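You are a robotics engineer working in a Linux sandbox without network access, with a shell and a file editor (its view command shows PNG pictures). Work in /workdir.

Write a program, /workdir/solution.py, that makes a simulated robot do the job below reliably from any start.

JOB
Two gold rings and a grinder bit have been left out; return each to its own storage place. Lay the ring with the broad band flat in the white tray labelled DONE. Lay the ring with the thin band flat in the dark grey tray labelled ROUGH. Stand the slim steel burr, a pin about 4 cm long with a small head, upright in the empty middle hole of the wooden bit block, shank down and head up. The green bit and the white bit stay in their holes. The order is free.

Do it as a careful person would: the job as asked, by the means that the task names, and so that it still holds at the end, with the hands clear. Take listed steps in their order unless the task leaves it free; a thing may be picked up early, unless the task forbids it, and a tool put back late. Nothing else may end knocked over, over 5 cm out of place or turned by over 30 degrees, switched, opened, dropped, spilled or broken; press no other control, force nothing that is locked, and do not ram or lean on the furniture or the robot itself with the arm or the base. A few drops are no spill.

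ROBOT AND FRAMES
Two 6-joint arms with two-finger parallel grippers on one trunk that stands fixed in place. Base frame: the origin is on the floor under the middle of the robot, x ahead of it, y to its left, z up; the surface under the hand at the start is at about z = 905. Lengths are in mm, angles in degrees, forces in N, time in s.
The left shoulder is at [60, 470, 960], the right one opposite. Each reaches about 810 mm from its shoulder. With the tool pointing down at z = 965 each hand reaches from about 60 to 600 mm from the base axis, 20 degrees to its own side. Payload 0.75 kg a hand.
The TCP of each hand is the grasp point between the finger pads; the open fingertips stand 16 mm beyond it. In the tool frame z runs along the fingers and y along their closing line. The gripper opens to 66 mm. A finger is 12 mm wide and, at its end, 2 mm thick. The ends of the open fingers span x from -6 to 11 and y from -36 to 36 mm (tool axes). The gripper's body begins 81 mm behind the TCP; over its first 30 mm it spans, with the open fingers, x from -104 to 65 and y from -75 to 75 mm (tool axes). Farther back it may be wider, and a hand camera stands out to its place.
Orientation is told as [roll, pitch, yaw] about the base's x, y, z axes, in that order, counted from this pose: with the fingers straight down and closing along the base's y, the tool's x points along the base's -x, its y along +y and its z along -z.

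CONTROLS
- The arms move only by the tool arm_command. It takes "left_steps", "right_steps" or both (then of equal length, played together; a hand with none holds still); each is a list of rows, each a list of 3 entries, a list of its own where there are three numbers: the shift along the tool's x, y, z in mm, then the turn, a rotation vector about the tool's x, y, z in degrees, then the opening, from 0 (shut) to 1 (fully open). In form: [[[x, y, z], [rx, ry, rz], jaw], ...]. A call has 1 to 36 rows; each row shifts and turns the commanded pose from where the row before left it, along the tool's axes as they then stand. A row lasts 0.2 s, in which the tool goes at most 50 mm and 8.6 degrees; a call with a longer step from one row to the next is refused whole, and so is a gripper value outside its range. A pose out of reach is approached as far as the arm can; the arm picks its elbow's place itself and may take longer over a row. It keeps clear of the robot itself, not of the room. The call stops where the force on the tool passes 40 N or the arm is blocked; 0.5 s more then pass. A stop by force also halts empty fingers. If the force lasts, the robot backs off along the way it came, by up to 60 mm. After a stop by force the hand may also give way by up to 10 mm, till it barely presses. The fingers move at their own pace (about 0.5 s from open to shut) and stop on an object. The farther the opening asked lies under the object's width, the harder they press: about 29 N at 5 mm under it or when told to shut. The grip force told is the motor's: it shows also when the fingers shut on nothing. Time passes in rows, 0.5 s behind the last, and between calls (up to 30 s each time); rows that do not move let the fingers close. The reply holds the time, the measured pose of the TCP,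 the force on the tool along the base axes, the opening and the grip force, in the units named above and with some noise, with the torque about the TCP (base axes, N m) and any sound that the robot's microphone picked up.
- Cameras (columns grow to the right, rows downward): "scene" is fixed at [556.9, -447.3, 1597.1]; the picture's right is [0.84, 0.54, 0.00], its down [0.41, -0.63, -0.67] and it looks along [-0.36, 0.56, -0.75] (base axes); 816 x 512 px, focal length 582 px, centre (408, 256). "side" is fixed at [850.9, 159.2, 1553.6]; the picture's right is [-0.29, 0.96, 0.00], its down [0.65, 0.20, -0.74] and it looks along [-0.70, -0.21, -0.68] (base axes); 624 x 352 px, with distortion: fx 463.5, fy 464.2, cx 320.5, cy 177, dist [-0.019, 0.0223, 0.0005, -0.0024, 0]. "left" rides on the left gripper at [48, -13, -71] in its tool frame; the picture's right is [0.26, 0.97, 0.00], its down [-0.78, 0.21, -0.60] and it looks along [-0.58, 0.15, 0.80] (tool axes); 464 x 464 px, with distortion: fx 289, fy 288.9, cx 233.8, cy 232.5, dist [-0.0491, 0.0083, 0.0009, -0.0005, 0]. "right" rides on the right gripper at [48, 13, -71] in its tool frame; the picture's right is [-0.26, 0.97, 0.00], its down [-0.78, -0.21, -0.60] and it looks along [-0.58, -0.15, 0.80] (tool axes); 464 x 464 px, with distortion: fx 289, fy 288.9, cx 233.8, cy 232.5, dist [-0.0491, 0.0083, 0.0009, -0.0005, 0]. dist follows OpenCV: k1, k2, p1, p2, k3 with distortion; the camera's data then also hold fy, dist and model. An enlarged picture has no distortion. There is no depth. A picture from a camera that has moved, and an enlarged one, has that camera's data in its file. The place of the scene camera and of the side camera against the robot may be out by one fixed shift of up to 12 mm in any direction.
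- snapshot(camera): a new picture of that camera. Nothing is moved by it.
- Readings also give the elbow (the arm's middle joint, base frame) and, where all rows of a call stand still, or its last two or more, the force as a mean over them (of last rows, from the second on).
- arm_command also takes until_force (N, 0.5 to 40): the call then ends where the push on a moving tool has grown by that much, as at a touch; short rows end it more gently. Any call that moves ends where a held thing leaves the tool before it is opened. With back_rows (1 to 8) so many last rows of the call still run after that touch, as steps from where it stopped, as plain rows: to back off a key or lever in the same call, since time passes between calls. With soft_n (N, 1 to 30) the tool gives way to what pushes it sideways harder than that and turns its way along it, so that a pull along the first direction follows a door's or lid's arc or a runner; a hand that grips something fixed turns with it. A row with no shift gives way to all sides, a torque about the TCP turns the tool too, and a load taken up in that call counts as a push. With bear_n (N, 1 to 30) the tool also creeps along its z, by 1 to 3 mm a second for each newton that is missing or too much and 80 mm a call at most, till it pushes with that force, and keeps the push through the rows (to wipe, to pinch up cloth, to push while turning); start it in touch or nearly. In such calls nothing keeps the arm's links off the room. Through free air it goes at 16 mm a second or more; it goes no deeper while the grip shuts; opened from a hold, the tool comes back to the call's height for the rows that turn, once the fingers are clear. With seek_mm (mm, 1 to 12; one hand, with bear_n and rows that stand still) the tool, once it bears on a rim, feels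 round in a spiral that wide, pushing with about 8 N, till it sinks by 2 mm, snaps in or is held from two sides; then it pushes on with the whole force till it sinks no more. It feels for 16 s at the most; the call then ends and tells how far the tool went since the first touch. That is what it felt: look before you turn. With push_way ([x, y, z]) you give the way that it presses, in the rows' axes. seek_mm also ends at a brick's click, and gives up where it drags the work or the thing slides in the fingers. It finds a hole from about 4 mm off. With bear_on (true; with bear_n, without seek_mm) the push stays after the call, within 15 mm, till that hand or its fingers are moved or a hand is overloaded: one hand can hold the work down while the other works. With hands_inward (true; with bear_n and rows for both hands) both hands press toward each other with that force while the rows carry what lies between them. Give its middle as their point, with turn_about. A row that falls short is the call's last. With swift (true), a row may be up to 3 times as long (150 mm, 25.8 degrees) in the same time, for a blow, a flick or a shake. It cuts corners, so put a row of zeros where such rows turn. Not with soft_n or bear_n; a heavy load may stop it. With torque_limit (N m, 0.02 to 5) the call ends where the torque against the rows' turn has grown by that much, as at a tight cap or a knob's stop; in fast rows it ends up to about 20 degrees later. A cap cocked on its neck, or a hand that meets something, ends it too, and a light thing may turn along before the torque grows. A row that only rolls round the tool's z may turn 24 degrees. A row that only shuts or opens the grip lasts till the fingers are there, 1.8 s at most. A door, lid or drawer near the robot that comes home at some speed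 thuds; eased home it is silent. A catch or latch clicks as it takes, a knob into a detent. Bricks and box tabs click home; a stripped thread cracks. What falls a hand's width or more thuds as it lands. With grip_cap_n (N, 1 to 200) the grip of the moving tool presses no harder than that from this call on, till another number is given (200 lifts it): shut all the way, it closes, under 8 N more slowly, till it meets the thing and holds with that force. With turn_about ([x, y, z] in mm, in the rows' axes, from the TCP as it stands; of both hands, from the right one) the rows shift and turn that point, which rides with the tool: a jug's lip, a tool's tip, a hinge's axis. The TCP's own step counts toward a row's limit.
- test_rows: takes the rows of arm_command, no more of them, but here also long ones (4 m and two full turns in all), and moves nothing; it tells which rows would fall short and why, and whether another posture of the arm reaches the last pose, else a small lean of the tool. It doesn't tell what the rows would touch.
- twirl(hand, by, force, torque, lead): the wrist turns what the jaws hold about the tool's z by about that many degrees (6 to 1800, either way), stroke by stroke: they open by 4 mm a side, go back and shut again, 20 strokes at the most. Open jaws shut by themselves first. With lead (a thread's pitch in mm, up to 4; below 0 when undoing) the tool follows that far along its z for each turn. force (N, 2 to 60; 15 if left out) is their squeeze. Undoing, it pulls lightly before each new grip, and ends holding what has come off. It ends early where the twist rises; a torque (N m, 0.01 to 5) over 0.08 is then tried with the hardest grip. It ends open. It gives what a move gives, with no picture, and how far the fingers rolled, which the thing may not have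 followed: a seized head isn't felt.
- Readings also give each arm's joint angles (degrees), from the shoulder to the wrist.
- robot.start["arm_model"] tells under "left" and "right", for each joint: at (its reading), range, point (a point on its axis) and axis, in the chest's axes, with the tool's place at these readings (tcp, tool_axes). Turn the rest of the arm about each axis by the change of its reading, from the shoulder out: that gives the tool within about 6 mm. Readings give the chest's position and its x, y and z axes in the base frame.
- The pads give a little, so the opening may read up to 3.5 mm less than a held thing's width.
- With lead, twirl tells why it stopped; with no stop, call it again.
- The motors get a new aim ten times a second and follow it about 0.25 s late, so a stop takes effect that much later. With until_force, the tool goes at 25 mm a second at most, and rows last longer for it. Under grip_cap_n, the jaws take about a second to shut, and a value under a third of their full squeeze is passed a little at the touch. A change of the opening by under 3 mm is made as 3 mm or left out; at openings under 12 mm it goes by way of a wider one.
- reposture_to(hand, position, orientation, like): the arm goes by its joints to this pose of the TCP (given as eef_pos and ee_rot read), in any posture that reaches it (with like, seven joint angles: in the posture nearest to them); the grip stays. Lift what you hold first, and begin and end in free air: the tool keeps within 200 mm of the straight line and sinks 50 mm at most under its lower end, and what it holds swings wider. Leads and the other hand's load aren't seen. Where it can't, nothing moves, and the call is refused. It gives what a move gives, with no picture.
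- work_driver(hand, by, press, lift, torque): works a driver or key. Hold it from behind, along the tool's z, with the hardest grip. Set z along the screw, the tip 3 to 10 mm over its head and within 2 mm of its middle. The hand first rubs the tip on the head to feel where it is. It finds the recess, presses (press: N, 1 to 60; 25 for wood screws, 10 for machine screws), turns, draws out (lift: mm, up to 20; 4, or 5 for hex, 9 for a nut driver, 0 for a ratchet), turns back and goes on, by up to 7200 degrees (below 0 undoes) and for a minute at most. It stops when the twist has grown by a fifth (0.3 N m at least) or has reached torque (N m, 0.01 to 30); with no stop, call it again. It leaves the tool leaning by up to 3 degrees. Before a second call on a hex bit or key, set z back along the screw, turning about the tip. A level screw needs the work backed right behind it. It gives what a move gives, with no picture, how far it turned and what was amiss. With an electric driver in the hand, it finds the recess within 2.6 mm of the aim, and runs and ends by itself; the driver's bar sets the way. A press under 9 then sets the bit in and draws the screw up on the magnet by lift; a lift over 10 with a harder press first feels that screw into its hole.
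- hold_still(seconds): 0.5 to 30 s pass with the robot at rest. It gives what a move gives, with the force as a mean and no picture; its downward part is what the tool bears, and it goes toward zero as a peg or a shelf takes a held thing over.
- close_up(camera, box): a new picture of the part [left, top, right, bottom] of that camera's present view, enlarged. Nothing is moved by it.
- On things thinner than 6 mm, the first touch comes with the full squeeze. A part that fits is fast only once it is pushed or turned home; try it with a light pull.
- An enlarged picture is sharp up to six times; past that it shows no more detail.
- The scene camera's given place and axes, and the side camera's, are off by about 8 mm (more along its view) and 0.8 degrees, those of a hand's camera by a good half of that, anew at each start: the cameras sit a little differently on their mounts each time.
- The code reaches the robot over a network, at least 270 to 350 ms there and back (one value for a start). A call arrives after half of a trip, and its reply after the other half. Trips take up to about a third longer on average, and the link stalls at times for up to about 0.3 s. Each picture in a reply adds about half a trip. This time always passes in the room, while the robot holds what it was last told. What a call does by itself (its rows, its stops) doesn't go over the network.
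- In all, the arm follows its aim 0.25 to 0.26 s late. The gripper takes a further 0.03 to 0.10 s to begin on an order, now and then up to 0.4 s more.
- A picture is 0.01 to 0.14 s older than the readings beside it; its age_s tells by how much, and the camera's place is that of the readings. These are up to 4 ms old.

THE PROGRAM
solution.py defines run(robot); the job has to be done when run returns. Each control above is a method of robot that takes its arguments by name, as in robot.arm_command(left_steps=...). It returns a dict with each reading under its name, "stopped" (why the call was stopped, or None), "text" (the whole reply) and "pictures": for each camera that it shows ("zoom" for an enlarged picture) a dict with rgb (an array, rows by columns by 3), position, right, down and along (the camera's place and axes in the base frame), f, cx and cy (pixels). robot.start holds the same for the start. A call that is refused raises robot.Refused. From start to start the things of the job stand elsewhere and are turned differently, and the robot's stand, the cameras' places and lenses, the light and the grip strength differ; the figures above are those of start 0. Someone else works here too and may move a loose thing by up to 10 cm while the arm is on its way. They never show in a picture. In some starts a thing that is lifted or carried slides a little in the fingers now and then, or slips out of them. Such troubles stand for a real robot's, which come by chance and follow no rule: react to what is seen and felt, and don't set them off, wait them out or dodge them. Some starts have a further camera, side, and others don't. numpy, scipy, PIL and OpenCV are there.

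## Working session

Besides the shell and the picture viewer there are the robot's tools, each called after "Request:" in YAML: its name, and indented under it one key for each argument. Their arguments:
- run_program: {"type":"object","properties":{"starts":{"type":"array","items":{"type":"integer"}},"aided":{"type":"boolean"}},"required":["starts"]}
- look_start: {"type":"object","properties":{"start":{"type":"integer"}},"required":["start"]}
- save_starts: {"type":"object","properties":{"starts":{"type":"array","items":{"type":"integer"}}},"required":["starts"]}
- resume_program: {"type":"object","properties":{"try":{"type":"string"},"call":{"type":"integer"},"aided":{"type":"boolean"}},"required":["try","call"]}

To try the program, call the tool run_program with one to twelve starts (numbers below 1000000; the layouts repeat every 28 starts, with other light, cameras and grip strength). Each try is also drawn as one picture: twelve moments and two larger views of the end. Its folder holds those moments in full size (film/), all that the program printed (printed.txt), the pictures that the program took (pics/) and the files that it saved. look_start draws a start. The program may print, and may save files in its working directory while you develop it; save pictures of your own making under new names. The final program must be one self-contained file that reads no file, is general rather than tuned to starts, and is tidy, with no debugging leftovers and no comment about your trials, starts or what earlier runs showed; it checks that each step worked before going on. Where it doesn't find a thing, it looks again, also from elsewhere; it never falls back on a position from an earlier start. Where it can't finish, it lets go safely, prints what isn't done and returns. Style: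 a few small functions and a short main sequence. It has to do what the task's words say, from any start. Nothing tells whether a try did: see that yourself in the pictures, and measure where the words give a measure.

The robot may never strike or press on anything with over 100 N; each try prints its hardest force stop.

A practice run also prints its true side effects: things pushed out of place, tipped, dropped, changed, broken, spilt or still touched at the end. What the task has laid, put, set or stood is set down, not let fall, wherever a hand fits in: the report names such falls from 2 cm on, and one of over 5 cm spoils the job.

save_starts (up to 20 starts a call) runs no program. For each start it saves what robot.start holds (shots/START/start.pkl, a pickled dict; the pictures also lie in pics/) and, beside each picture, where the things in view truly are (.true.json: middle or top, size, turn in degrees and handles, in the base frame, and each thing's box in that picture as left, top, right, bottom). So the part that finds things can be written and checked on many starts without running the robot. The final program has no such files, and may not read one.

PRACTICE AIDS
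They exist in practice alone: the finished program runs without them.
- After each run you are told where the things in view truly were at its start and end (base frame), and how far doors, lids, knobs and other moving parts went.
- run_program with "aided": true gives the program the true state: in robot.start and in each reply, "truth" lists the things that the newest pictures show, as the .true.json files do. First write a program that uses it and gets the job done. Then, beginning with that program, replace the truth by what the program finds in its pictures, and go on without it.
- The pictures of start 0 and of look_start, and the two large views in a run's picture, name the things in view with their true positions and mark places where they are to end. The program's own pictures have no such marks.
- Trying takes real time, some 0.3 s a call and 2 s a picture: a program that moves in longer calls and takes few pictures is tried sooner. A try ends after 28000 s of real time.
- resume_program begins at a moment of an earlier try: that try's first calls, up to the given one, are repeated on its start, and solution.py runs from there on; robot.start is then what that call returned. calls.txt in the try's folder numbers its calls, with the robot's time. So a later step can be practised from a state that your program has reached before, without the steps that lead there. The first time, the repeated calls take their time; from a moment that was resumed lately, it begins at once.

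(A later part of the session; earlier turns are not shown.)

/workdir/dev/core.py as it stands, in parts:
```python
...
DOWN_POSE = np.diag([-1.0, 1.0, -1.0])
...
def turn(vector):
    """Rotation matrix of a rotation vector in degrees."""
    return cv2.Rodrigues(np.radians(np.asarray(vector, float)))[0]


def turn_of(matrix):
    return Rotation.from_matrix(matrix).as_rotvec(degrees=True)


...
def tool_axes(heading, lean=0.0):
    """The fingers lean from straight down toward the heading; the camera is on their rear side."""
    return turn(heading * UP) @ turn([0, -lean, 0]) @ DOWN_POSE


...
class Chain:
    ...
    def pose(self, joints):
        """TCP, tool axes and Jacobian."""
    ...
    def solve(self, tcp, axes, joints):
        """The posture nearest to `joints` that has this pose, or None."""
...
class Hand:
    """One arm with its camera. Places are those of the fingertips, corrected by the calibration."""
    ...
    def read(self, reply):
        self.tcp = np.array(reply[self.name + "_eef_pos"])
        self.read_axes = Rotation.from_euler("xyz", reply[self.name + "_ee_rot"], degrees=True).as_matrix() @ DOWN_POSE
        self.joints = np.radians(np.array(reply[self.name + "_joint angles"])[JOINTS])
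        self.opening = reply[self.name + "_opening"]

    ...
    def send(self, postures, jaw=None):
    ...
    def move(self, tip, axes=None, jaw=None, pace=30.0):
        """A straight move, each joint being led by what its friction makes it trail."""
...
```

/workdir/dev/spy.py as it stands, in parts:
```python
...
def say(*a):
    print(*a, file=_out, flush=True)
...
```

View /workdir/out/m1.png

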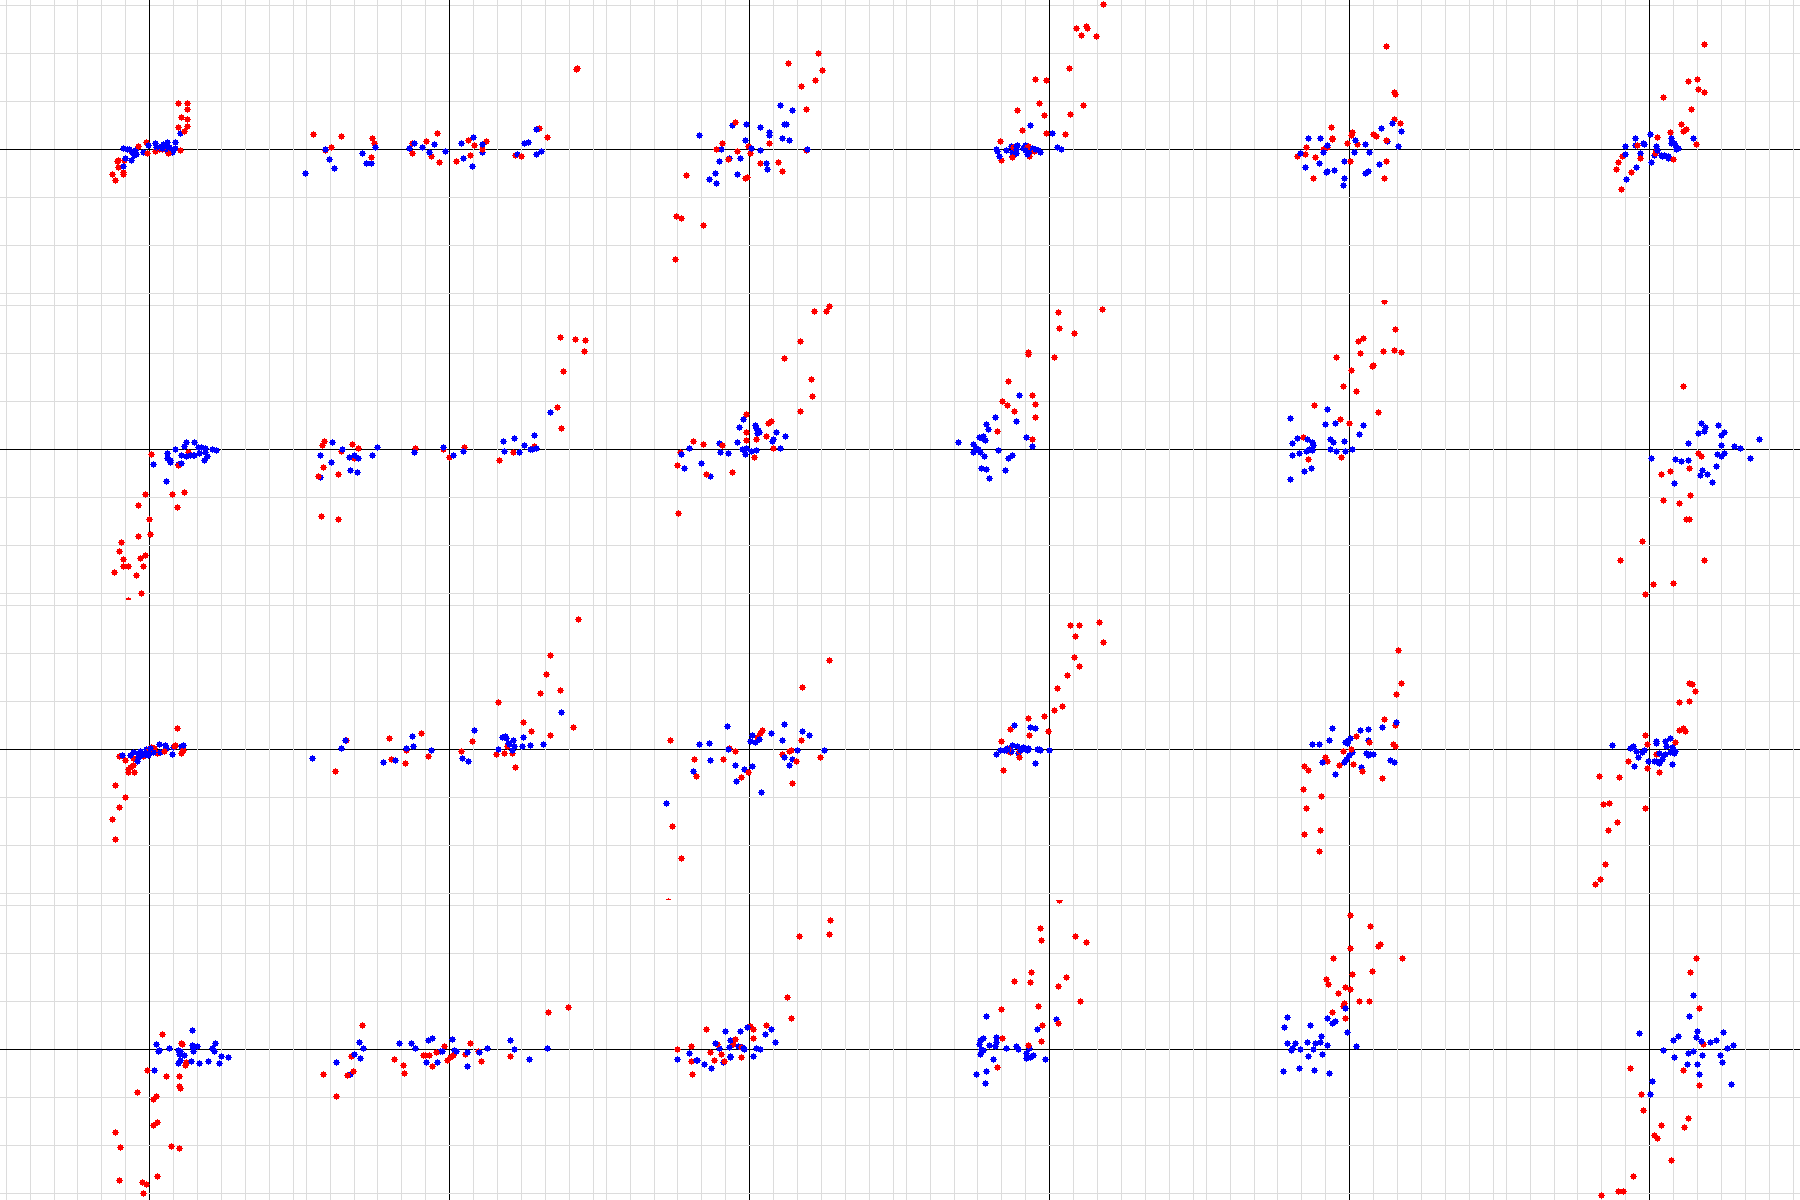

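```bash
cd /workdir && cat > dev/e8.py <<'E'
PLAY=np.radians([0.2,0.85,0.4,0.2,0.25,0.2]); TAU=np.array([7,35,10,0,0,0.])
def exact(h): return h.chain.solve(h.tcp,h.read_axes,h.joints)
def feel(h,amp=2.2,n=3):
    mid=exact(h); gaps=[]
    for sign in (1,-1,1):
        a=exact(h); cmd=mid+sign*amp*PLAY
        h.send([a+(cmd-a)*k/n for k in range(1,n+1)]); gaps.append(cmd-exact(h))
    say('  centre',np.degrees(gaps[2]+gaps[1])/2,'half',np.degrees(gaps[2]-gaps[1])/2,'first',np.degrees(gaps[0]-gaps[2]))
    return (gaps[2]+gaps[1])/2
def creep(h,tip,trim,wrist):
    now=exact(h); lever=h.chain.pose(now)[2][:3,:3]
    step=np.r_[np.linalg.solve(lever,tip-h.tip),0,0,0]
    push=step*TAU/2.0*0.8; scale=max(1,np.abs(push/(0.8*PLAY)).max())
    base=np.r_[now[:3],wrist]+trim
    h.send([base+push/scale]*10+[base+step/scale])
    return np.degrees(push/scale)[:3],np.degrees(exact(h)-now)[:3]
def run(robot):
    h=Hand(robot,'right'); l=Hand(robot,'left')
    l.move(np.array([260,380,1075.]),tool_axes(0))
    P=np.array([262,-200,1091.])
    r=robot.reposture_to(hand='right',position=P.tolist(),orientation=[0,0,0],like=robot.start['right_joint angles']); h.read(r); say(r['text'])
    h.commanded=P,DOWN_POSE
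    feel(h); feel(h,4,3)
    rng=np.random.default_rng(1)
    for P,hd in [((443,-192),-45),((330,-250),75)]:
        h.move(np.array([*P,1050.]),tool_axes(hd,15)); h.move(np.array([*P,1020.]),tool_axes(hd,45))
        feel(h,4,6); trim=feel(h)
        g=np.array([*P,1010.]); h.move(g); say('move',h.tip-g); wrist=exact(h)[3:]
        for d in ([0,0,0],[0,0,-2]):
            g=g+d
            for i in range(10):
                a=creep(h,g,trim,wrist); say('    creep',h.tip-g,a[0],(a[1]*10))
        h.move(np.array([*P,1050.]),tool_axes(hd,15))
E
cat dev/core.py dev/see.py dev/e8.py dev/spy.py > solution.py
```

```text
(no output)
```

Request:
run_program:
  starts: [0,8]
  aided: true

```text
start 0: the program ran to its end; ended at 181 s after 68 calls; force stops 0; side effects: none; picture: runs/010_start0/film.png
truly, at the start (base frame, mm): broad cast ring middle [262.0, 132.0, 908.0], turned 68.0 degrees; white ring tray top [378.0, 236.0, 908.0], turned -33.0 degrees; rough ring middle [304.0, 18.0, 907.0], turned -85.0 degrees; grey ring tray top [414.0, 20.0, 908.0], turned -82.0 degrees; steel burr bit middle [339.0, -100.0, 908.0], turned 90.0 degrees; bit block middle hole top [443.0, -192.0, 915.0], turned -136.0 degrees; white ring tray middle [378.0, 236.0, 913.0], turned -33.0 degrees; white felt bob middle [421.0, -213.0, 935.0], turned -137.0 degrees; grey ring tray middle [414.0, 20.0, 913.0], turned -82.0 degrees; green rubber point middle [463.0, -171.0, 936.0], turned -136.0 degrees; wooden bit block middle [443.0, -192.0, 915.0], turned -136.0 degrees; wooden ring stick middle [518.0, 60.0, 916.0], turned 94.0 degrees; blow gun trigger middle [522.0, -213.0, 914.0], turned to -0.0 degrees (shut 0.0, open 14.0); yellow polishing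 cloth middle [602.0, 202.0, 906.0], its own corners [[690.0, 118.0, 906.0], [686.0, 285.0, 907.0], [519.0, 283.0, 908.0], [522.0, 117.0, 906.0]], 100% lying open; blue blow gun middle [546.0, -185.0, 914.0], turned 90.0 degrees; red rouge bar middle [600.0, -10.0, 916.0], turned 100.0 degrees
truly, at the end (base frame, mm): broad cast ring middle [262.0, 132.0, 908.0], turned 68.0 degrees; white ring tray top [378.0, 236.0, 908.0], turned -33.0 degrees; rough ring middle [304.0, 18.0, 907.0], turned -85.0 degrees; grey ring tray top [414.0, 20.0, 908.0], turned -82.0 degrees; steel burr bit middle [339.0, -100.0, 908.0], turned 90.0 degrees; bit block middle hole top [443.0, -192.0, 915.0], turned -136.0 degrees; white felt bob middle [421.0, -213.0, 935.0], turned -137.0 degrees; wooden bit block middle [443.0, -192.0, 915.0], turned -136.0 degrees; green rubber point middle [463.0, -171.0, 936.0], turned -136.0 degrees; blow gun trigger middle [522.0, -213.0, 914.0], turned to -0.0 degrees (shut 0.0, open 14.0); white ring tray middle [378.0, 236.0, 913.0], turned -33.0 degrees; blue blow gun middle [546.0, -185.0, 914.0], turned 90.0 degrees; grey ring tray middle [414.0, 20.0, 913.0], turned -82.0 degrees; blue blow gun hose middle [618.0, -298.0, 910.0]; bench scale tare button middle [534.0, 525.0, 924.0], slid to -0.0 (shut 0.0, open 2.0); wooden ring stick middle [518.0, 60.0, 916.0], turned 94.0 degrees
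truly, parts that move: blow gun trigger turns from 0 (shut) to 14 (open) degrees: -0 at the start, -0 to -0 on the way, -0 at the end; bench scale tare button slides from 0 (shut) to 2 (open) mm: -0 at the start, -0 to -0 on the way, -0 at the end; red air cock turns from 0 (shut) to 90 (open) degrees: 90 at the start, 90 to 90 on the way, 90 at the end

start 8: the program ran to its end; ended at 182 s after 68 calls; force stops 0; side effects: none; picture: runs/010_start8/film.png
truly, at the start (base frame, mm): broad cast ring middle [254.0, 128.0, 908.0], turned 66.0 degrees; white ring tray top [412.0, 274.0, 908.0], turned 86.0 degrees; rough ring middle [299.0, 10.0, 907.0], turned 64.0 degrees; grey ring tray top [411.0, -31.0, 908.0], turned -90.0 degrees; steel burr bit middle [339.0, -150.0, 908.0], turned 90.0 degrees; bit block middle hole top [435.0, -250.0, 915.0], turned -5.0 degrees; grey ring tray middle [411.0, -31.0, 913.0], turned -90.0 degrees; green rubber point middle [406.0, -249.0, 936.0], turned -5.0 degrees; white ring tray middle [412.0, 274.0, 913.0], turned 86.0 degrees; wooden bit block middle [435.0, -250.0, 915.0], turned -5.0 degrees; white felt bob middle [465.0, -252.0, 935.0], turned -5.0 degrees; wooden ring stick middle [518.0, 10.0, 916.0], turned 94.0 degrees; blow gun trigger middle [522.0, -263.0, 914.0], turned to -0.0 degrees (shut 0.0, open 14.0); blue blow gun middle [546.0, -235.0, 914.0], turned 90.0 degrees; red rouge bar middle [600.0, -60.0, 916.0], turned 100.0 degrees; yellow polishing cloth middle [602.0, 152.0, 906.0], its own corners [[690.0, 68.0, 906.0], [686.0, 235.0, 907.0], [519.0, 233.0, 908.0], [522.0, 67.0, 906.0]], 100% lying open
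truly, at the end (base frame, mm): broad cast ring middle [254.0, 128.0, 908.0], turned 66.0 degrees; white ring tray top [412.0, 274.0, 908.0], turned 86.0 degrees; rough ring middle [299.0, 10.0, 907.0], turned 64.0 degrees; grey ring tray top [411.0, -31.0, 908.0], turned -90.0 degrees; steel burr bit middle [339.0, -150.0, 908.0], turned 90.0 degrees; bit block middle hole top [435.0, -250.0, 915.0], turned -5.0 degrees; green rubber point middle [406.0, -249.0, 936.0], turned -5.0 degrees; wooden bit block middle [435.0, -250.0, 915.0], turned -5.0 degrees; white felt bob middle [465.0, -252.0, 935.0], turned -5.0 degrees; blow gun trigger middle [522.0, -263.0, 914.0], turned to -0.0 degrees (shut 0.0, open 14.0); white ring tray middle [412.0, 274.0, 913.0], turned 86.0 degrees; blue blow gun middle [546.0, -235.0, 914.0], turned 90.0 degrees; grey ring tray middle [411.0, -31.0, 913.0], turned -90.0 degrees; bench scale tare button middle [534.0, 475.0, 924.0], slid to -0.0 (shut 0.0, open 2.0); wooden ring stick middle [518.0, 10.0, 916.0], turned 94.0 degrees; blue blow gun hose middle [618.0, -348.0, 910.0]
truly, parts that move: blow gun trigger turns from 0 (shut) to 14 (open) degrees: -0 at the start, -0 to -0 on the way, -0 at the end; bench scale tare button slides from 0 (shut) to 2 (open) mm: -0 at the start, -0 to -0 on the way, -0 at the end
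```

```bash
cd /workdir && cat runs/010_start0/log.txt; grep -v "^left\|^right\|^chest" runs/010_start8/log.txt
```

```text
clock: 4.2
left_eef_pos: [263.7, 380.9, 1091.5]
left_ee_rot: [-0.6, 0.0, 0.2]
left_contact_force: [5.2, -1.8, 4.2]
left_wrist_torque: [0.11, 0.17, 0.02]
left_opening: 65.9
left_gripper_force: 0.2
left_joint angles: [23.1, -25.7, 0.0, 109.0, 0.6, 96.5, 23.4]
left_elbow: [-9.8, 500.2, 1256.2]
right_eef_pos: [263.7, -195.8, 1080.4]
right_ee_rot: [-1.5, 1.1, -0.3]
right_contact_force: [8.5, 13.1, 6.8]
right_wrist_torque: [-0.35, 0.2, 0.0]
right_opening: 65.9
right_gripper_force: 0.1
right_joint angles: [53.4, -2.1, 0.0, 88.7, 0.0, 95.3, 53.6]
right_elbow: [89.0, -431.1, 1262.0]
chest position: [-0.1, -0.0, 960.1]
chest axes: [[1.0, 0.0, 0.0], [0.0, 1.0, 0.0], [0.0, 0.0, 1.0]]
  centre [-0.1  -0.68 -0.69  0.09  0.21 -0.11] half [0.08 0.79 0.65 0.22 0.11 0.06] first [ 0.12  0.04 -0.08 -0.2  -0.01  0.21]
  centre [-0.05 -0.78 -0.38 -0.07 -0.01  0.1 ] half [0.11 1.04 0.37 0.21 0.35 0.11] first [ 0.06 -0.08  0.05 -0.11 -0.17 -0.03]
  centre [-0.04 -1.56 -0.34 -0.41  0.04 -0.19] half [0.17 1.12 0.48 0.11 0.27 0.22] first [ 0.07  0.34 -0.24  0.26  0.1   0.17]
  centre [ 0.02 -1.54 -0.44 -0.35  0.19 -0.06] half [ 0.11  1.25  0.25  0.25  0.23 -0.12] first [-0.05  0.17 -0.11 -0.04  0.04  0.24]
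move [ -0.62   0.97 -18.36]
    creep [ -0.59   1.   -17.87] [-0.01 -0.68 -0.04] [ 0.08 -1.12  0.81]
    creep [ -0.79   0.7  -17.37] [-0.01 -0.68 -0.04] [-0.   -1.15  0.88]
    creep [ -0.99   0.6  -16.97] [-0.01 -0.68 -0.05] [ 0.12 -0.56  0.14]
    creep [ -1.4    0.59 -16.47] [-0.01 -0.68 -0.06] [ 0.33 -0.18 -0.68]
    creep [ -1.49   0.4  -15.67] [-0.01 -0.68 -0.07] [-0.03 -0.98  0.01]
    creep [ -1.67   0.52 -14.97] [-0.02 -0.68 -0.08] [ 0.33 -1.05  0.33]
    creep [ -1.76   0.43 -14.07] [-0.02 -0.68 -0.09] [ 0.04 -0.85 -0.4 ]
    creep [ -1.85   0.75 -12.97] [-0.02 -0.68 -0.1 ] [ 0.33 -0.46 -1.43]
    creep [ -1.09   2.24 -11.49] [-0.03 -0.68 -0.1 ] [ 0.24 -0.09 -3.32]
    creep [ -0.98   2.35 -10.59] [-0.03 -0.68 -0.03] [-0.01 -0.25 -1.36]
    creep [-0.65  2.48 -7.49] [-0.04 -0.68 -0.02] [-0.12 -1.   -0.55]
    creep [-0.84  2.79 -6.7 ] [-0.03 -0.68  0.01] [ 0.42 -0.23 -1.19]
    creep [-0.92  3.11 -5.9 ] [-0.04 -0.68  0.02] [ 0.34 -0.32 -1.06]
    creep [-0.79  3.34 -5.2 ] [-0.05 -0.68  0.03] [ 0.15 -0.92  0.11]
    creep [-0.45  3.91 -5.41] [-0.06 -0.68  0.05] [-0.05 -0.82  1.23]
    creep [-1.08  3.36 -4.6 ] [-0.05 -0.68  0.08] [ 0.39 -0.25 -0.66]
    creep [-1.44  3.69 -4.2 ] [-0.07 -0.68  0.05] [ 0.71 -1.25  1.22]
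    creep [-1.75  3.48 -5.1 ] [-0.09 -0.68  0.05] [ 0.15 -0.26  2.18]
    creep [-1.85  3.18 -4.6 ] [-0.09 -0.68  0.01] [-0.11 -0.8   0.32]
    creep [-1.86  2.97 -4.  ] [-0.1  -0.68 -0.01] [-0.16 -0.33 -0.62]
  centre [-0.1  -0.47 -0.57  0.25  0.03  0.03] half [ 0.18  0.86  0.27 -0.15  0.34  0.33] first [-0.24 -0.18  0.18  0.24  0.12 -0.34]
  centre [-0.46 -0.41 -0.57  0.51  0.43 -0.55] half [0.11 0.92 0.37 0.13 0.37 0.03] first [ 0.31 -0.3   0.13 -0.27 -0.37  0.51]
move [-1.51 -0.39 -4.61]
    creep [-1.48 -0.5  -3.91] [-0.01 -0.68 -0.25] [ 0.22 -1.14 -0.44]
    creep [-0.75 -0.12 -2.25] [ 0.   -0.61 -0.32] [-1.65 -0.19 -1.11]
    creep [ 0.19 -1.55 -1.76] [-0.02 -0.68 -0.24] [-2.73 -0.09 -1.46]
    creep [ 1.14 -1.52 -0.33] [ 0.16 -0.2  -0.18] [-0.88 -0.46 -1.45]
    creep [ 1.45 -1.52 -0.03] [ 0.16 -0.1  -0.01] [-0.04  0.12 -0.71]
    creep [ 1.68 -1.53  0.37] [ 0.16 -0.12  0.03] [ 0.47 -0.72 -0.19]
    creep [ 1.97 -1.52  0.77] [ 0.16 -0.08  0.06] [-0.51  0.7  -1.42]
    creep [ 2.59 -1.53  1.47] [ 0.16 -0.07  0.09] [ 0.02  0.07 -1.48]
    creep [ 3.26 -2.22  1.69] [ 0.16 -0.09  0.16] [-1.46 -0.85  0.82]
    creep [ 4.07 -2.83  1.89] [ 0.16 -0.06  0.13] [-1.76  0.85 -1.14]
    creep [ 4.7  -3.61  4.5 ] [0.16 0.23 0.15] [-2.43 -0.17 -0.57]
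    creep [ 5.32 -4.16  3.97] [0.16 0.25 0.13] [ 0.29  0.25 -0.2 ]
    creep [ 6.4  -4.51  5.02] [0.16 0.13 0.11] [-2.21 -0.39 -0.19]
    creep [ 6.6  -4.81  4.92] [0.16 0.11 0.14] [-0.8   0.28 -0.04]
    creep [ 7.34 -5.63  4.92] [0.16 0.1  0.13] [-1.51 -0.12  0.1 ]
    creep [ 7.76 -6.33  4.82] [0.16 0.07 0.12] [-1.52  0.02  0.18]
    creep [ 7.96 -6.63  4.72] [0.16 0.06 0.1 ] [-0.8   0.28 -0.04]
    creep [ 8.16 -6.63  4.92] [0.16 0.06 0.1 ] [-0.13  0.25 -0.62]
    creep [ 8.4  -6.74  5.02] [0.16 0.05 0.1 ] [ 0.38 -0.74  0.44]
    creep [ 8.59 -6.74  5.22] [0.16 0.04 0.11] [-0.44  0.66 -0.97]
real time 178 cpu 1
clock: 4.5
  centre [-0.07 -1.01 -0.34  0.01  0.07 -0.03] half [ 0.05  1.08  0.39  0.17  0.23 -0.03] first [-0.01 -0.03 -0.19 -0.02  0.07 -0.  ]
  centre [ 0.07 -0.87 -0.12  0.03 -0.16  0.07] half [-0.08  0.98  0.48  0.23  0.25 -0.14] first [ 0.17 -0.24 -0.19 -0.23  0.12  0.21]
  centre [-0.04 -1.34 -0.53 -0.19  0.22  0.07] half [0.28 1.28 0.32 0.11 0.4  0.24] first [-0.18  0.02  0.03 -0.13 -0.33 -0.38]
  centre [ 0.1  -1.79  0.21 -0.29  0.06  0.18] half [0.11 1.45 0.29 0.21 0.09 0.19] first [-0.01  0.1  -0.39  0.12  0.22 -0.08]
move [ -0.76   1.45 -19.68]
    creep [ -1.69   0.42 -20.77] [-0.01 -0.68 -0.04] [ 0.1  -1.37  4.44]
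    creep [ -2.38  -0.   -20.56] [-0.01 -0.68 -0.07] [ 0.69 -1.2   2.08]
    creep [ -3.62  -0.54 -20.75] [-0.02 -0.68 -0.1 ] [ 0.68 -0.76  1.69]
    creep [ -4.62  -1.22 -20.97] [-0.02 -0.68 -0.14] [ 0.31 -2.96  4.81]
    creep [ -5.75  -2.95 -20.56] [-0.03 -0.68 -0.19] [-0.18 -3.34  4.72]
    creep [ -5.73  -3.36 -19.95] [-0.04 -0.68 -0.31] [ 0.01 -0.75  0.53]
    creep [ -5.83  -3.56 -19.45] [-0.04 -0.63 -0.32] [-0.04 -0.66  0.09]
    creep [ -6.14  -3.24 -19.26] [-0.03 -0.57 -0.32] [ 0.21 -0.31 -0.4 ]
    creep [ -6.24  -3.23 -18.77] [-0.04 -0.56 -0.32] [ 0.1  -0.54 -0.13]
    creep [ -6.31  -3.14 -17.95] [-0.04 -0.52 -0.32] [ 0.47 -0.34 -0.57]
    creep [ -5.77  -2.57 -15.87] [-0.04 -0.37 -0.32] [-0.18 -0.95  0.83]
    creep [ -6.07  -3.47 -16.47] [-0.05 -0.47 -0.32] [-0.34 -1.58  3.72]
    creep [ -7.2   -4.13 -16.35] [-0.04 -0.4  -0.32] [ 0.82 -0.54  1.26]
    creep [ -7.92  -4.05 -16.65] [-0.04 -0.26 -0.32] [0.69 0.17 0.34]
    creep [ -8.52  -4.48 -15.93] [-0.04 -0.22 -0.32] [ 0.54 -1.01  0.73]
    creep [ -8.61  -4.04 -16.15] [-0.04 -0.13 -0.32] [ 0.21 -0.5   0.72]
    creep [ -9.01  -4.24 -16.75] [-0.05 -0.16 -0.32] [ 0.19 -0.27  1.56]
    creep [-10.16  -5.63 -18.52] [-0.05 -0.16 -0.32] [ 0.39 -0.48  5.05]
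    creep [-10.57  -6.15 -18.82] [-0.04 -0.12 -0.32] [ 0.04 -0.71  1.83]
    creep [-11.61  -7.82 -20.19] [-0.04 -0.1  -0.32] [ 0.03 -1.14  5.25]
  centre [ 0.06 -0.74 -0.26  0.22 -0.28  0.19] half [0.11 0.7  0.37 0.1  0.43 0.23] first [-0.13  0.43 -0.1   0.04  0.11 -0.68]
  centre [ 0.31 -0.68 -0.39  0.3  -0.32  0.37] half [0.25 0.77 0.35 0.04 0.14 0.36] first [-0.35 -0.    0.26 -0.03  0.11 -0.54]
move [-1.31 -1.29 -8.41]
    creep [-1.37  0.12 -7.99] [ 0.03 -0.68 -0.15] [ 3.31 -0.55  0.16]
    creep [-2.51  1.45 -7.58] [-0.01 -0.68 -0.09] [ 2.3  -0.43  0.06]
    creep [-3.95  3.16 -7.08] [-0.06 -0.68 -0.1 ] [ 3.88 -0.64 -0.48]
    creep [-5.12  4.58 -6.88] [-0.13 -0.68 -0.11] [ 2.91  0.02 -0.4 ]
    creep [-6.79  5.77 -6.49] [-0.16 -0.56 -0.09] [ 3.   -0.54 -0.85]
    creep [-6.34  6.2  -5.16] [-0.16 -0.34 -0.09] [ 0.16 -0.82 -0.98]
    creep [-6.01  6.7  -4.76] [-0.16 -0.3  -0.06] [ 1.15  0.25 -1.04]
    creep [-6.2   7.34 -3.93] [-0.16 -0.32 -0.04] [ 0.47 -0.67 -0.05]
    creep [-6.2   7.34 -3.53] [-0.16 -0.27 -0.02] [-0.   -0.29 -0.56]
    creep [-5.86  8.28 -2.9 ] [-0.16 -0.24 -0.02] [ 1.27 -0.11 -0.12]
    creep [-6.19  8.69 -0.9 ] [-0.16 -0.14  0.02] [ 0.67  0.29 -0.24]
    creep [-6.28  8.68 -0.9 ] [-0.16 -0.13  0.02] [ 0.21 -0.36  0.3 ]
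    creep [-6.35  8.78 -0.8 ] [-0.16 -0.13  0.01] [ 0.75 -0.77  0.46]
    creep [-7.85  9.1  -0.9 ] [-0.16 -0.12  0.02] [ 0.08 -0.12  0.31]
    creep [-7.66  9.2  -0.4 ] [-0.16 -0.04 -0.01] [-0.25  0.49 -1.44]
    creep [-7.45  9.42  0.12] [-0.16 -0.03  0.  ] [-0.07 -0.11 -0.42]
    creep [-7.33  9.62  0.62] [-0.16 -0.03  0.01] [ 0.49 -0.2  -0.84]
    creep [-6.99 10.74  0.27] [-0.16 -0.02  0.02] [ 4.93  0.47 -1.29]
    creep [-8.52 12.82  0.72] [-0.16 -0.11  0.03] [ 2.98 -0.45  1.07]
    creep [-9.02 13.72  0.92] [-0.16 -0.1   0.03] [ 2.39 -0.44 -0.03]
real time 171 cpu 1
```

```bash
cd /workdir && cat > dev/e9.py <<'E'
def run(robot):
    h=Hand(robot,'right'); l=Hand(robot,'left')
    h.commanded=h.tcp,DOWN_POSE
    l.move(np.array([260,380,1075.]),tool_axes(0))
    P,hd=((443,-192),-45) if h.tcp[1]<-115 else ((330,-250),75)
    h.move(np.array([*P,1050.]),tool_axes(hd,15)); h.move(np.array([*P,1020.]),tool_axes(hd,45))
    log=[]
    def step(d,w=(0,0,0)):
        b,ba=h.commanded; h.commanded=b+d,turn(w)@ba
        r=robot.arm_command(right_steps=[[(ba.T@np.array(d,float)).tolist(),(ba.T@np.array(w,float)).tolist(),1.0]]+[[[0,0,0],[0,0,0],1.0]]*3); h.read(r)
        log.append((r['clock'],h.commanded,h.tcp,h.read_axes,h.joints,r['right_contact_force'],r.get('right_mean force'),r['right_wrist_torque']))
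        say(r['clock'],np.array(d),np.array(w),h.commanded[0]-h.tcp,turn_of(h.commanded[1]@h.read_axes.T),h.tcp,np.array(r['right_contact_force']),np.array(r.get('right_mean force')),np.array(r['right_wrist_torque']))
    for i in range(4): step([0,0,0])
    for ax in np.eye(3):
        for sgn,n in ((1,6),(-1,12),(1,6)):
            for i in range(n): step(ax*sgn*(0.25 if ax[2]==0 else 0.6))
    for sgn,n in ((1,5),(-1,10),(1,5)):
        for i in range(n): step([0,0,0],[0,0,0.06*sgn])
    _pickle.dump(log,open('id.pkl','wb'))
E
cat dev/core.py dev/see.py dev/e9.py dev/spy.py > solution.py
```

```text
(no output)
```

Request:
run_program:
  starts: [0,8]
  aided: true

```text
start 0: the program ran to its end; ended at 170 s after 99 calls; force stops 0; side effects: none; picture: runs/011_start0/film.png
truly, at the start (base frame, mm): broad cast ring middle [262.0, 132.0, 908.0], turned 68.0 degrees; white ring tray top [378.0, 236.0, 908.0], turned -33.0 degrees; rough ring middle [304.0, 18.0, 907.0], turned -85.0 degrees; grey ring tray top [414.0, 20.0, 908.0], turned -82.0 degrees; steel burr bit middle [339.0, -100.0, 908.0], turned 90.0 degrees; bit block middle hole top [443.0, -192.0, 915.0], turned -136.0 degrees; white ring tray middle [378.0, 236.0, 913.0], turned -33.0 degrees; white felt bob middle [421.0, -213.0, 935.0], turned -137.0 degrees; grey ring tray middle [414.0, 20.0, 913.0], turned -82.0 degrees; green rubber point middle [463.0, -171.0, 936.0], turned -136.0 degrees; wooden bit block middle [443.0, -192.0, 915.0], turned -136.0 degrees; wooden ring stick middle [518.0, 60.0, 916.0], turned 94.0 degrees; blow gun trigger middle [522.0, -213.0, 914.0], turned to -0.0 degrees (shut 0.0, open 14.0); yellow polishing cloth middle [602.0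, 202.0, 906.0], its own corners [[690.0, 118.0, 906.0], [686.0, 285.0, 907.0], [519.0, 283.0, 908.0], [522.0, 117.0, 906.0]], 100% lying open; blue blow gun middle [546.0, -185.0, 914.0], turned 90.0 degrees; red rouge bar middle [600.0, -10.0, 916.0], turned 100.0 degrees
truly, at the end (base frame, mm): broad cast ring middle [262.0, 132.0, 908.0], turned 68.0 degrees; white ring tray top [378.0, 236.0, 908.0], turned -33.0 degrees; rough ring middle [304.0, 18.0, 907.0], turned -85.0 degrees; grey ring tray top [414.0, 20.0, 908.0], turned -82.0 degrees; steel burr bit middle [339.0, -100.0, 908.0], turned 90.0 degrees; bit block middle hole top [443.0, -192.0, 915.0], turned -136.0 degrees; green rubber point middle [463.0, -171.0, 936.0], turned -136.0 degrees; white felt bob middle [421.0, -213.0, 935.0], turned -137.0 degrees; wooden bit block middle [443.0, -192.0, 915.0], turned -136.0 degrees; blow gun trigger middle [522.0, -213.0, 914.0], turned to -0.0 degrees (shut 0.0, open 14.0); blue blow gun middle [546.0, -185.0, 914.0], turned 90.0 degrees; grey ring tray middle [414.0, 20.0, 913.0], turned -82.0 degrees; blue blow gun hose middle [618.0, -298.0, 910.0]; steel ring peg middle [650.0, -100.0, 947.0], turned 90.0 degrees; wooden ring stick middle [518.0, 60.0, 916.0], turned 94.0 degrees; white ring tray middle [378.0, 236.0, 913.0], turned -33.0 degrees
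truly, parts that move: blow gun trigger turns from 0 (shut) to 14 (open) degrees: -0 at the start, -0 to -0 on the way, -0 at the end; bench scale tare button slides from 0 (shut) to 2 (open) mm: -0 at the start, -0 to -0 on the way, -0 at the end

start 8: the program ran to its end; ended at 172 s after 99 calls; force stops 0; side effects: none; picture: runs/011_start8/film.png
truly, at the start (base frame, mm): broad cast ring middle [254.0, 128.0, 908.0], turned 66.0 degrees; white ring tray top [412.0, 274.0, 908.0], turned 86.0 degrees; rough ring middle [299.0, 10.0, 907.0], turned 64.0 degrees; grey ring tray top [411.0, -31.0, 908.0], turned -90.0 degrees; steel burr bit middle [339.0, -150.0, 908.0], turned 90.0 degrees; bit block middle hole top [435.0, -250.0, 915.0], turned -5.0 degrees; grey ring tray middle [411.0, -31.0, 913.0], turned -90.0 degrees; green rubber point middle [406.0, -249.0, 936.0], turned -5.0 degrees; white ring tray middle [412.0, 274.0, 913.0], turned 86.0 degrees; wooden bit block middle [435.0, -250.0, 915.0], turned -5.0 degrees; white felt bob middle [465.0, -252.0, 935.0], turned -5.0 degrees; wooden ring stick middle [518.0, 10.0, 916.0], turned 94.0 degrees; blow gun trigger middle [522.0, -263.0, 914.0], turned to -0.0 degrees (shut 0.0, open 14.0); blue blow gun middle [546.0, -235.0, 914.0], turned 90.0 degrees; red rouge bar middle [600.0, -60.0, 916.0], turned 100.0 degrees; yellow polishing cloth middle [602.0, 152.0, 906.0], its own corners [[690.0, 68.0, 906.0], [686.0, 235.0, 907.0], [519.0, 233.0, 908.0], [522.0, 67.0, 906.0]], 100% lying open
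truly, at the end (base frame, mm): broad cast ring middle [254.0, 128.0, 908.0], turned 66.0 degrees; white ring tray top [412.0, 274.0, 908.0], turned 86.0 degrees; rough ring middle [299.0, 10.0, 907.0], turned 64.0 degrees; grey ring tray top [411.0, -31.0, 908.0], turned -90.0 degrees; steel burr bit middle [339.0, -150.0, 908.0], turned 90.0 degrees; bit block middle hole top [435.0, -250.0, 915.0], turned -5.0 degrees; green rubber point middle [406.0, -249.0, 936.0], turned -5.0 degrees; wooden bit block middle [435.0, -250.0, 915.0], turned -5.0 degrees; white felt bob middle [465.0, -252.0, 935.0], turned -5.0 degrees; blow gun trigger middle [522.0, -263.0, 914.0], turned to -0.0 degrees (shut 0.0, open 14.0); blue blow gun middle [546.0, -235.0, 914.0], turned 90.0 degrees; white ring tray middle [412.0, 274.0, 913.0], turned 86.0 degrees; grey ring tray middle [411.0, -31.0, 913.0], turned -90.0 degrees; blue blow gun hose middle [618.0, -348.0, 910.0]; bench scale tare button middle [534.0, 475.0, 924.0], slid to -0.0 (shut 0.0, open 2.0); wooden ring stick middle [518.0, 10.0, 916.0], turned 94.0 degrees
truly, parts that move: blow gun trigger turns from 0 (shut) to 14 (open) degrees: -0 at the start, -0 to -0 on the way, -0 at the end; bench scale tare button slides from 0 (shut) to 2 (open) mm: -0 at the start, -0 to -0 on the way, -0 at the end
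```

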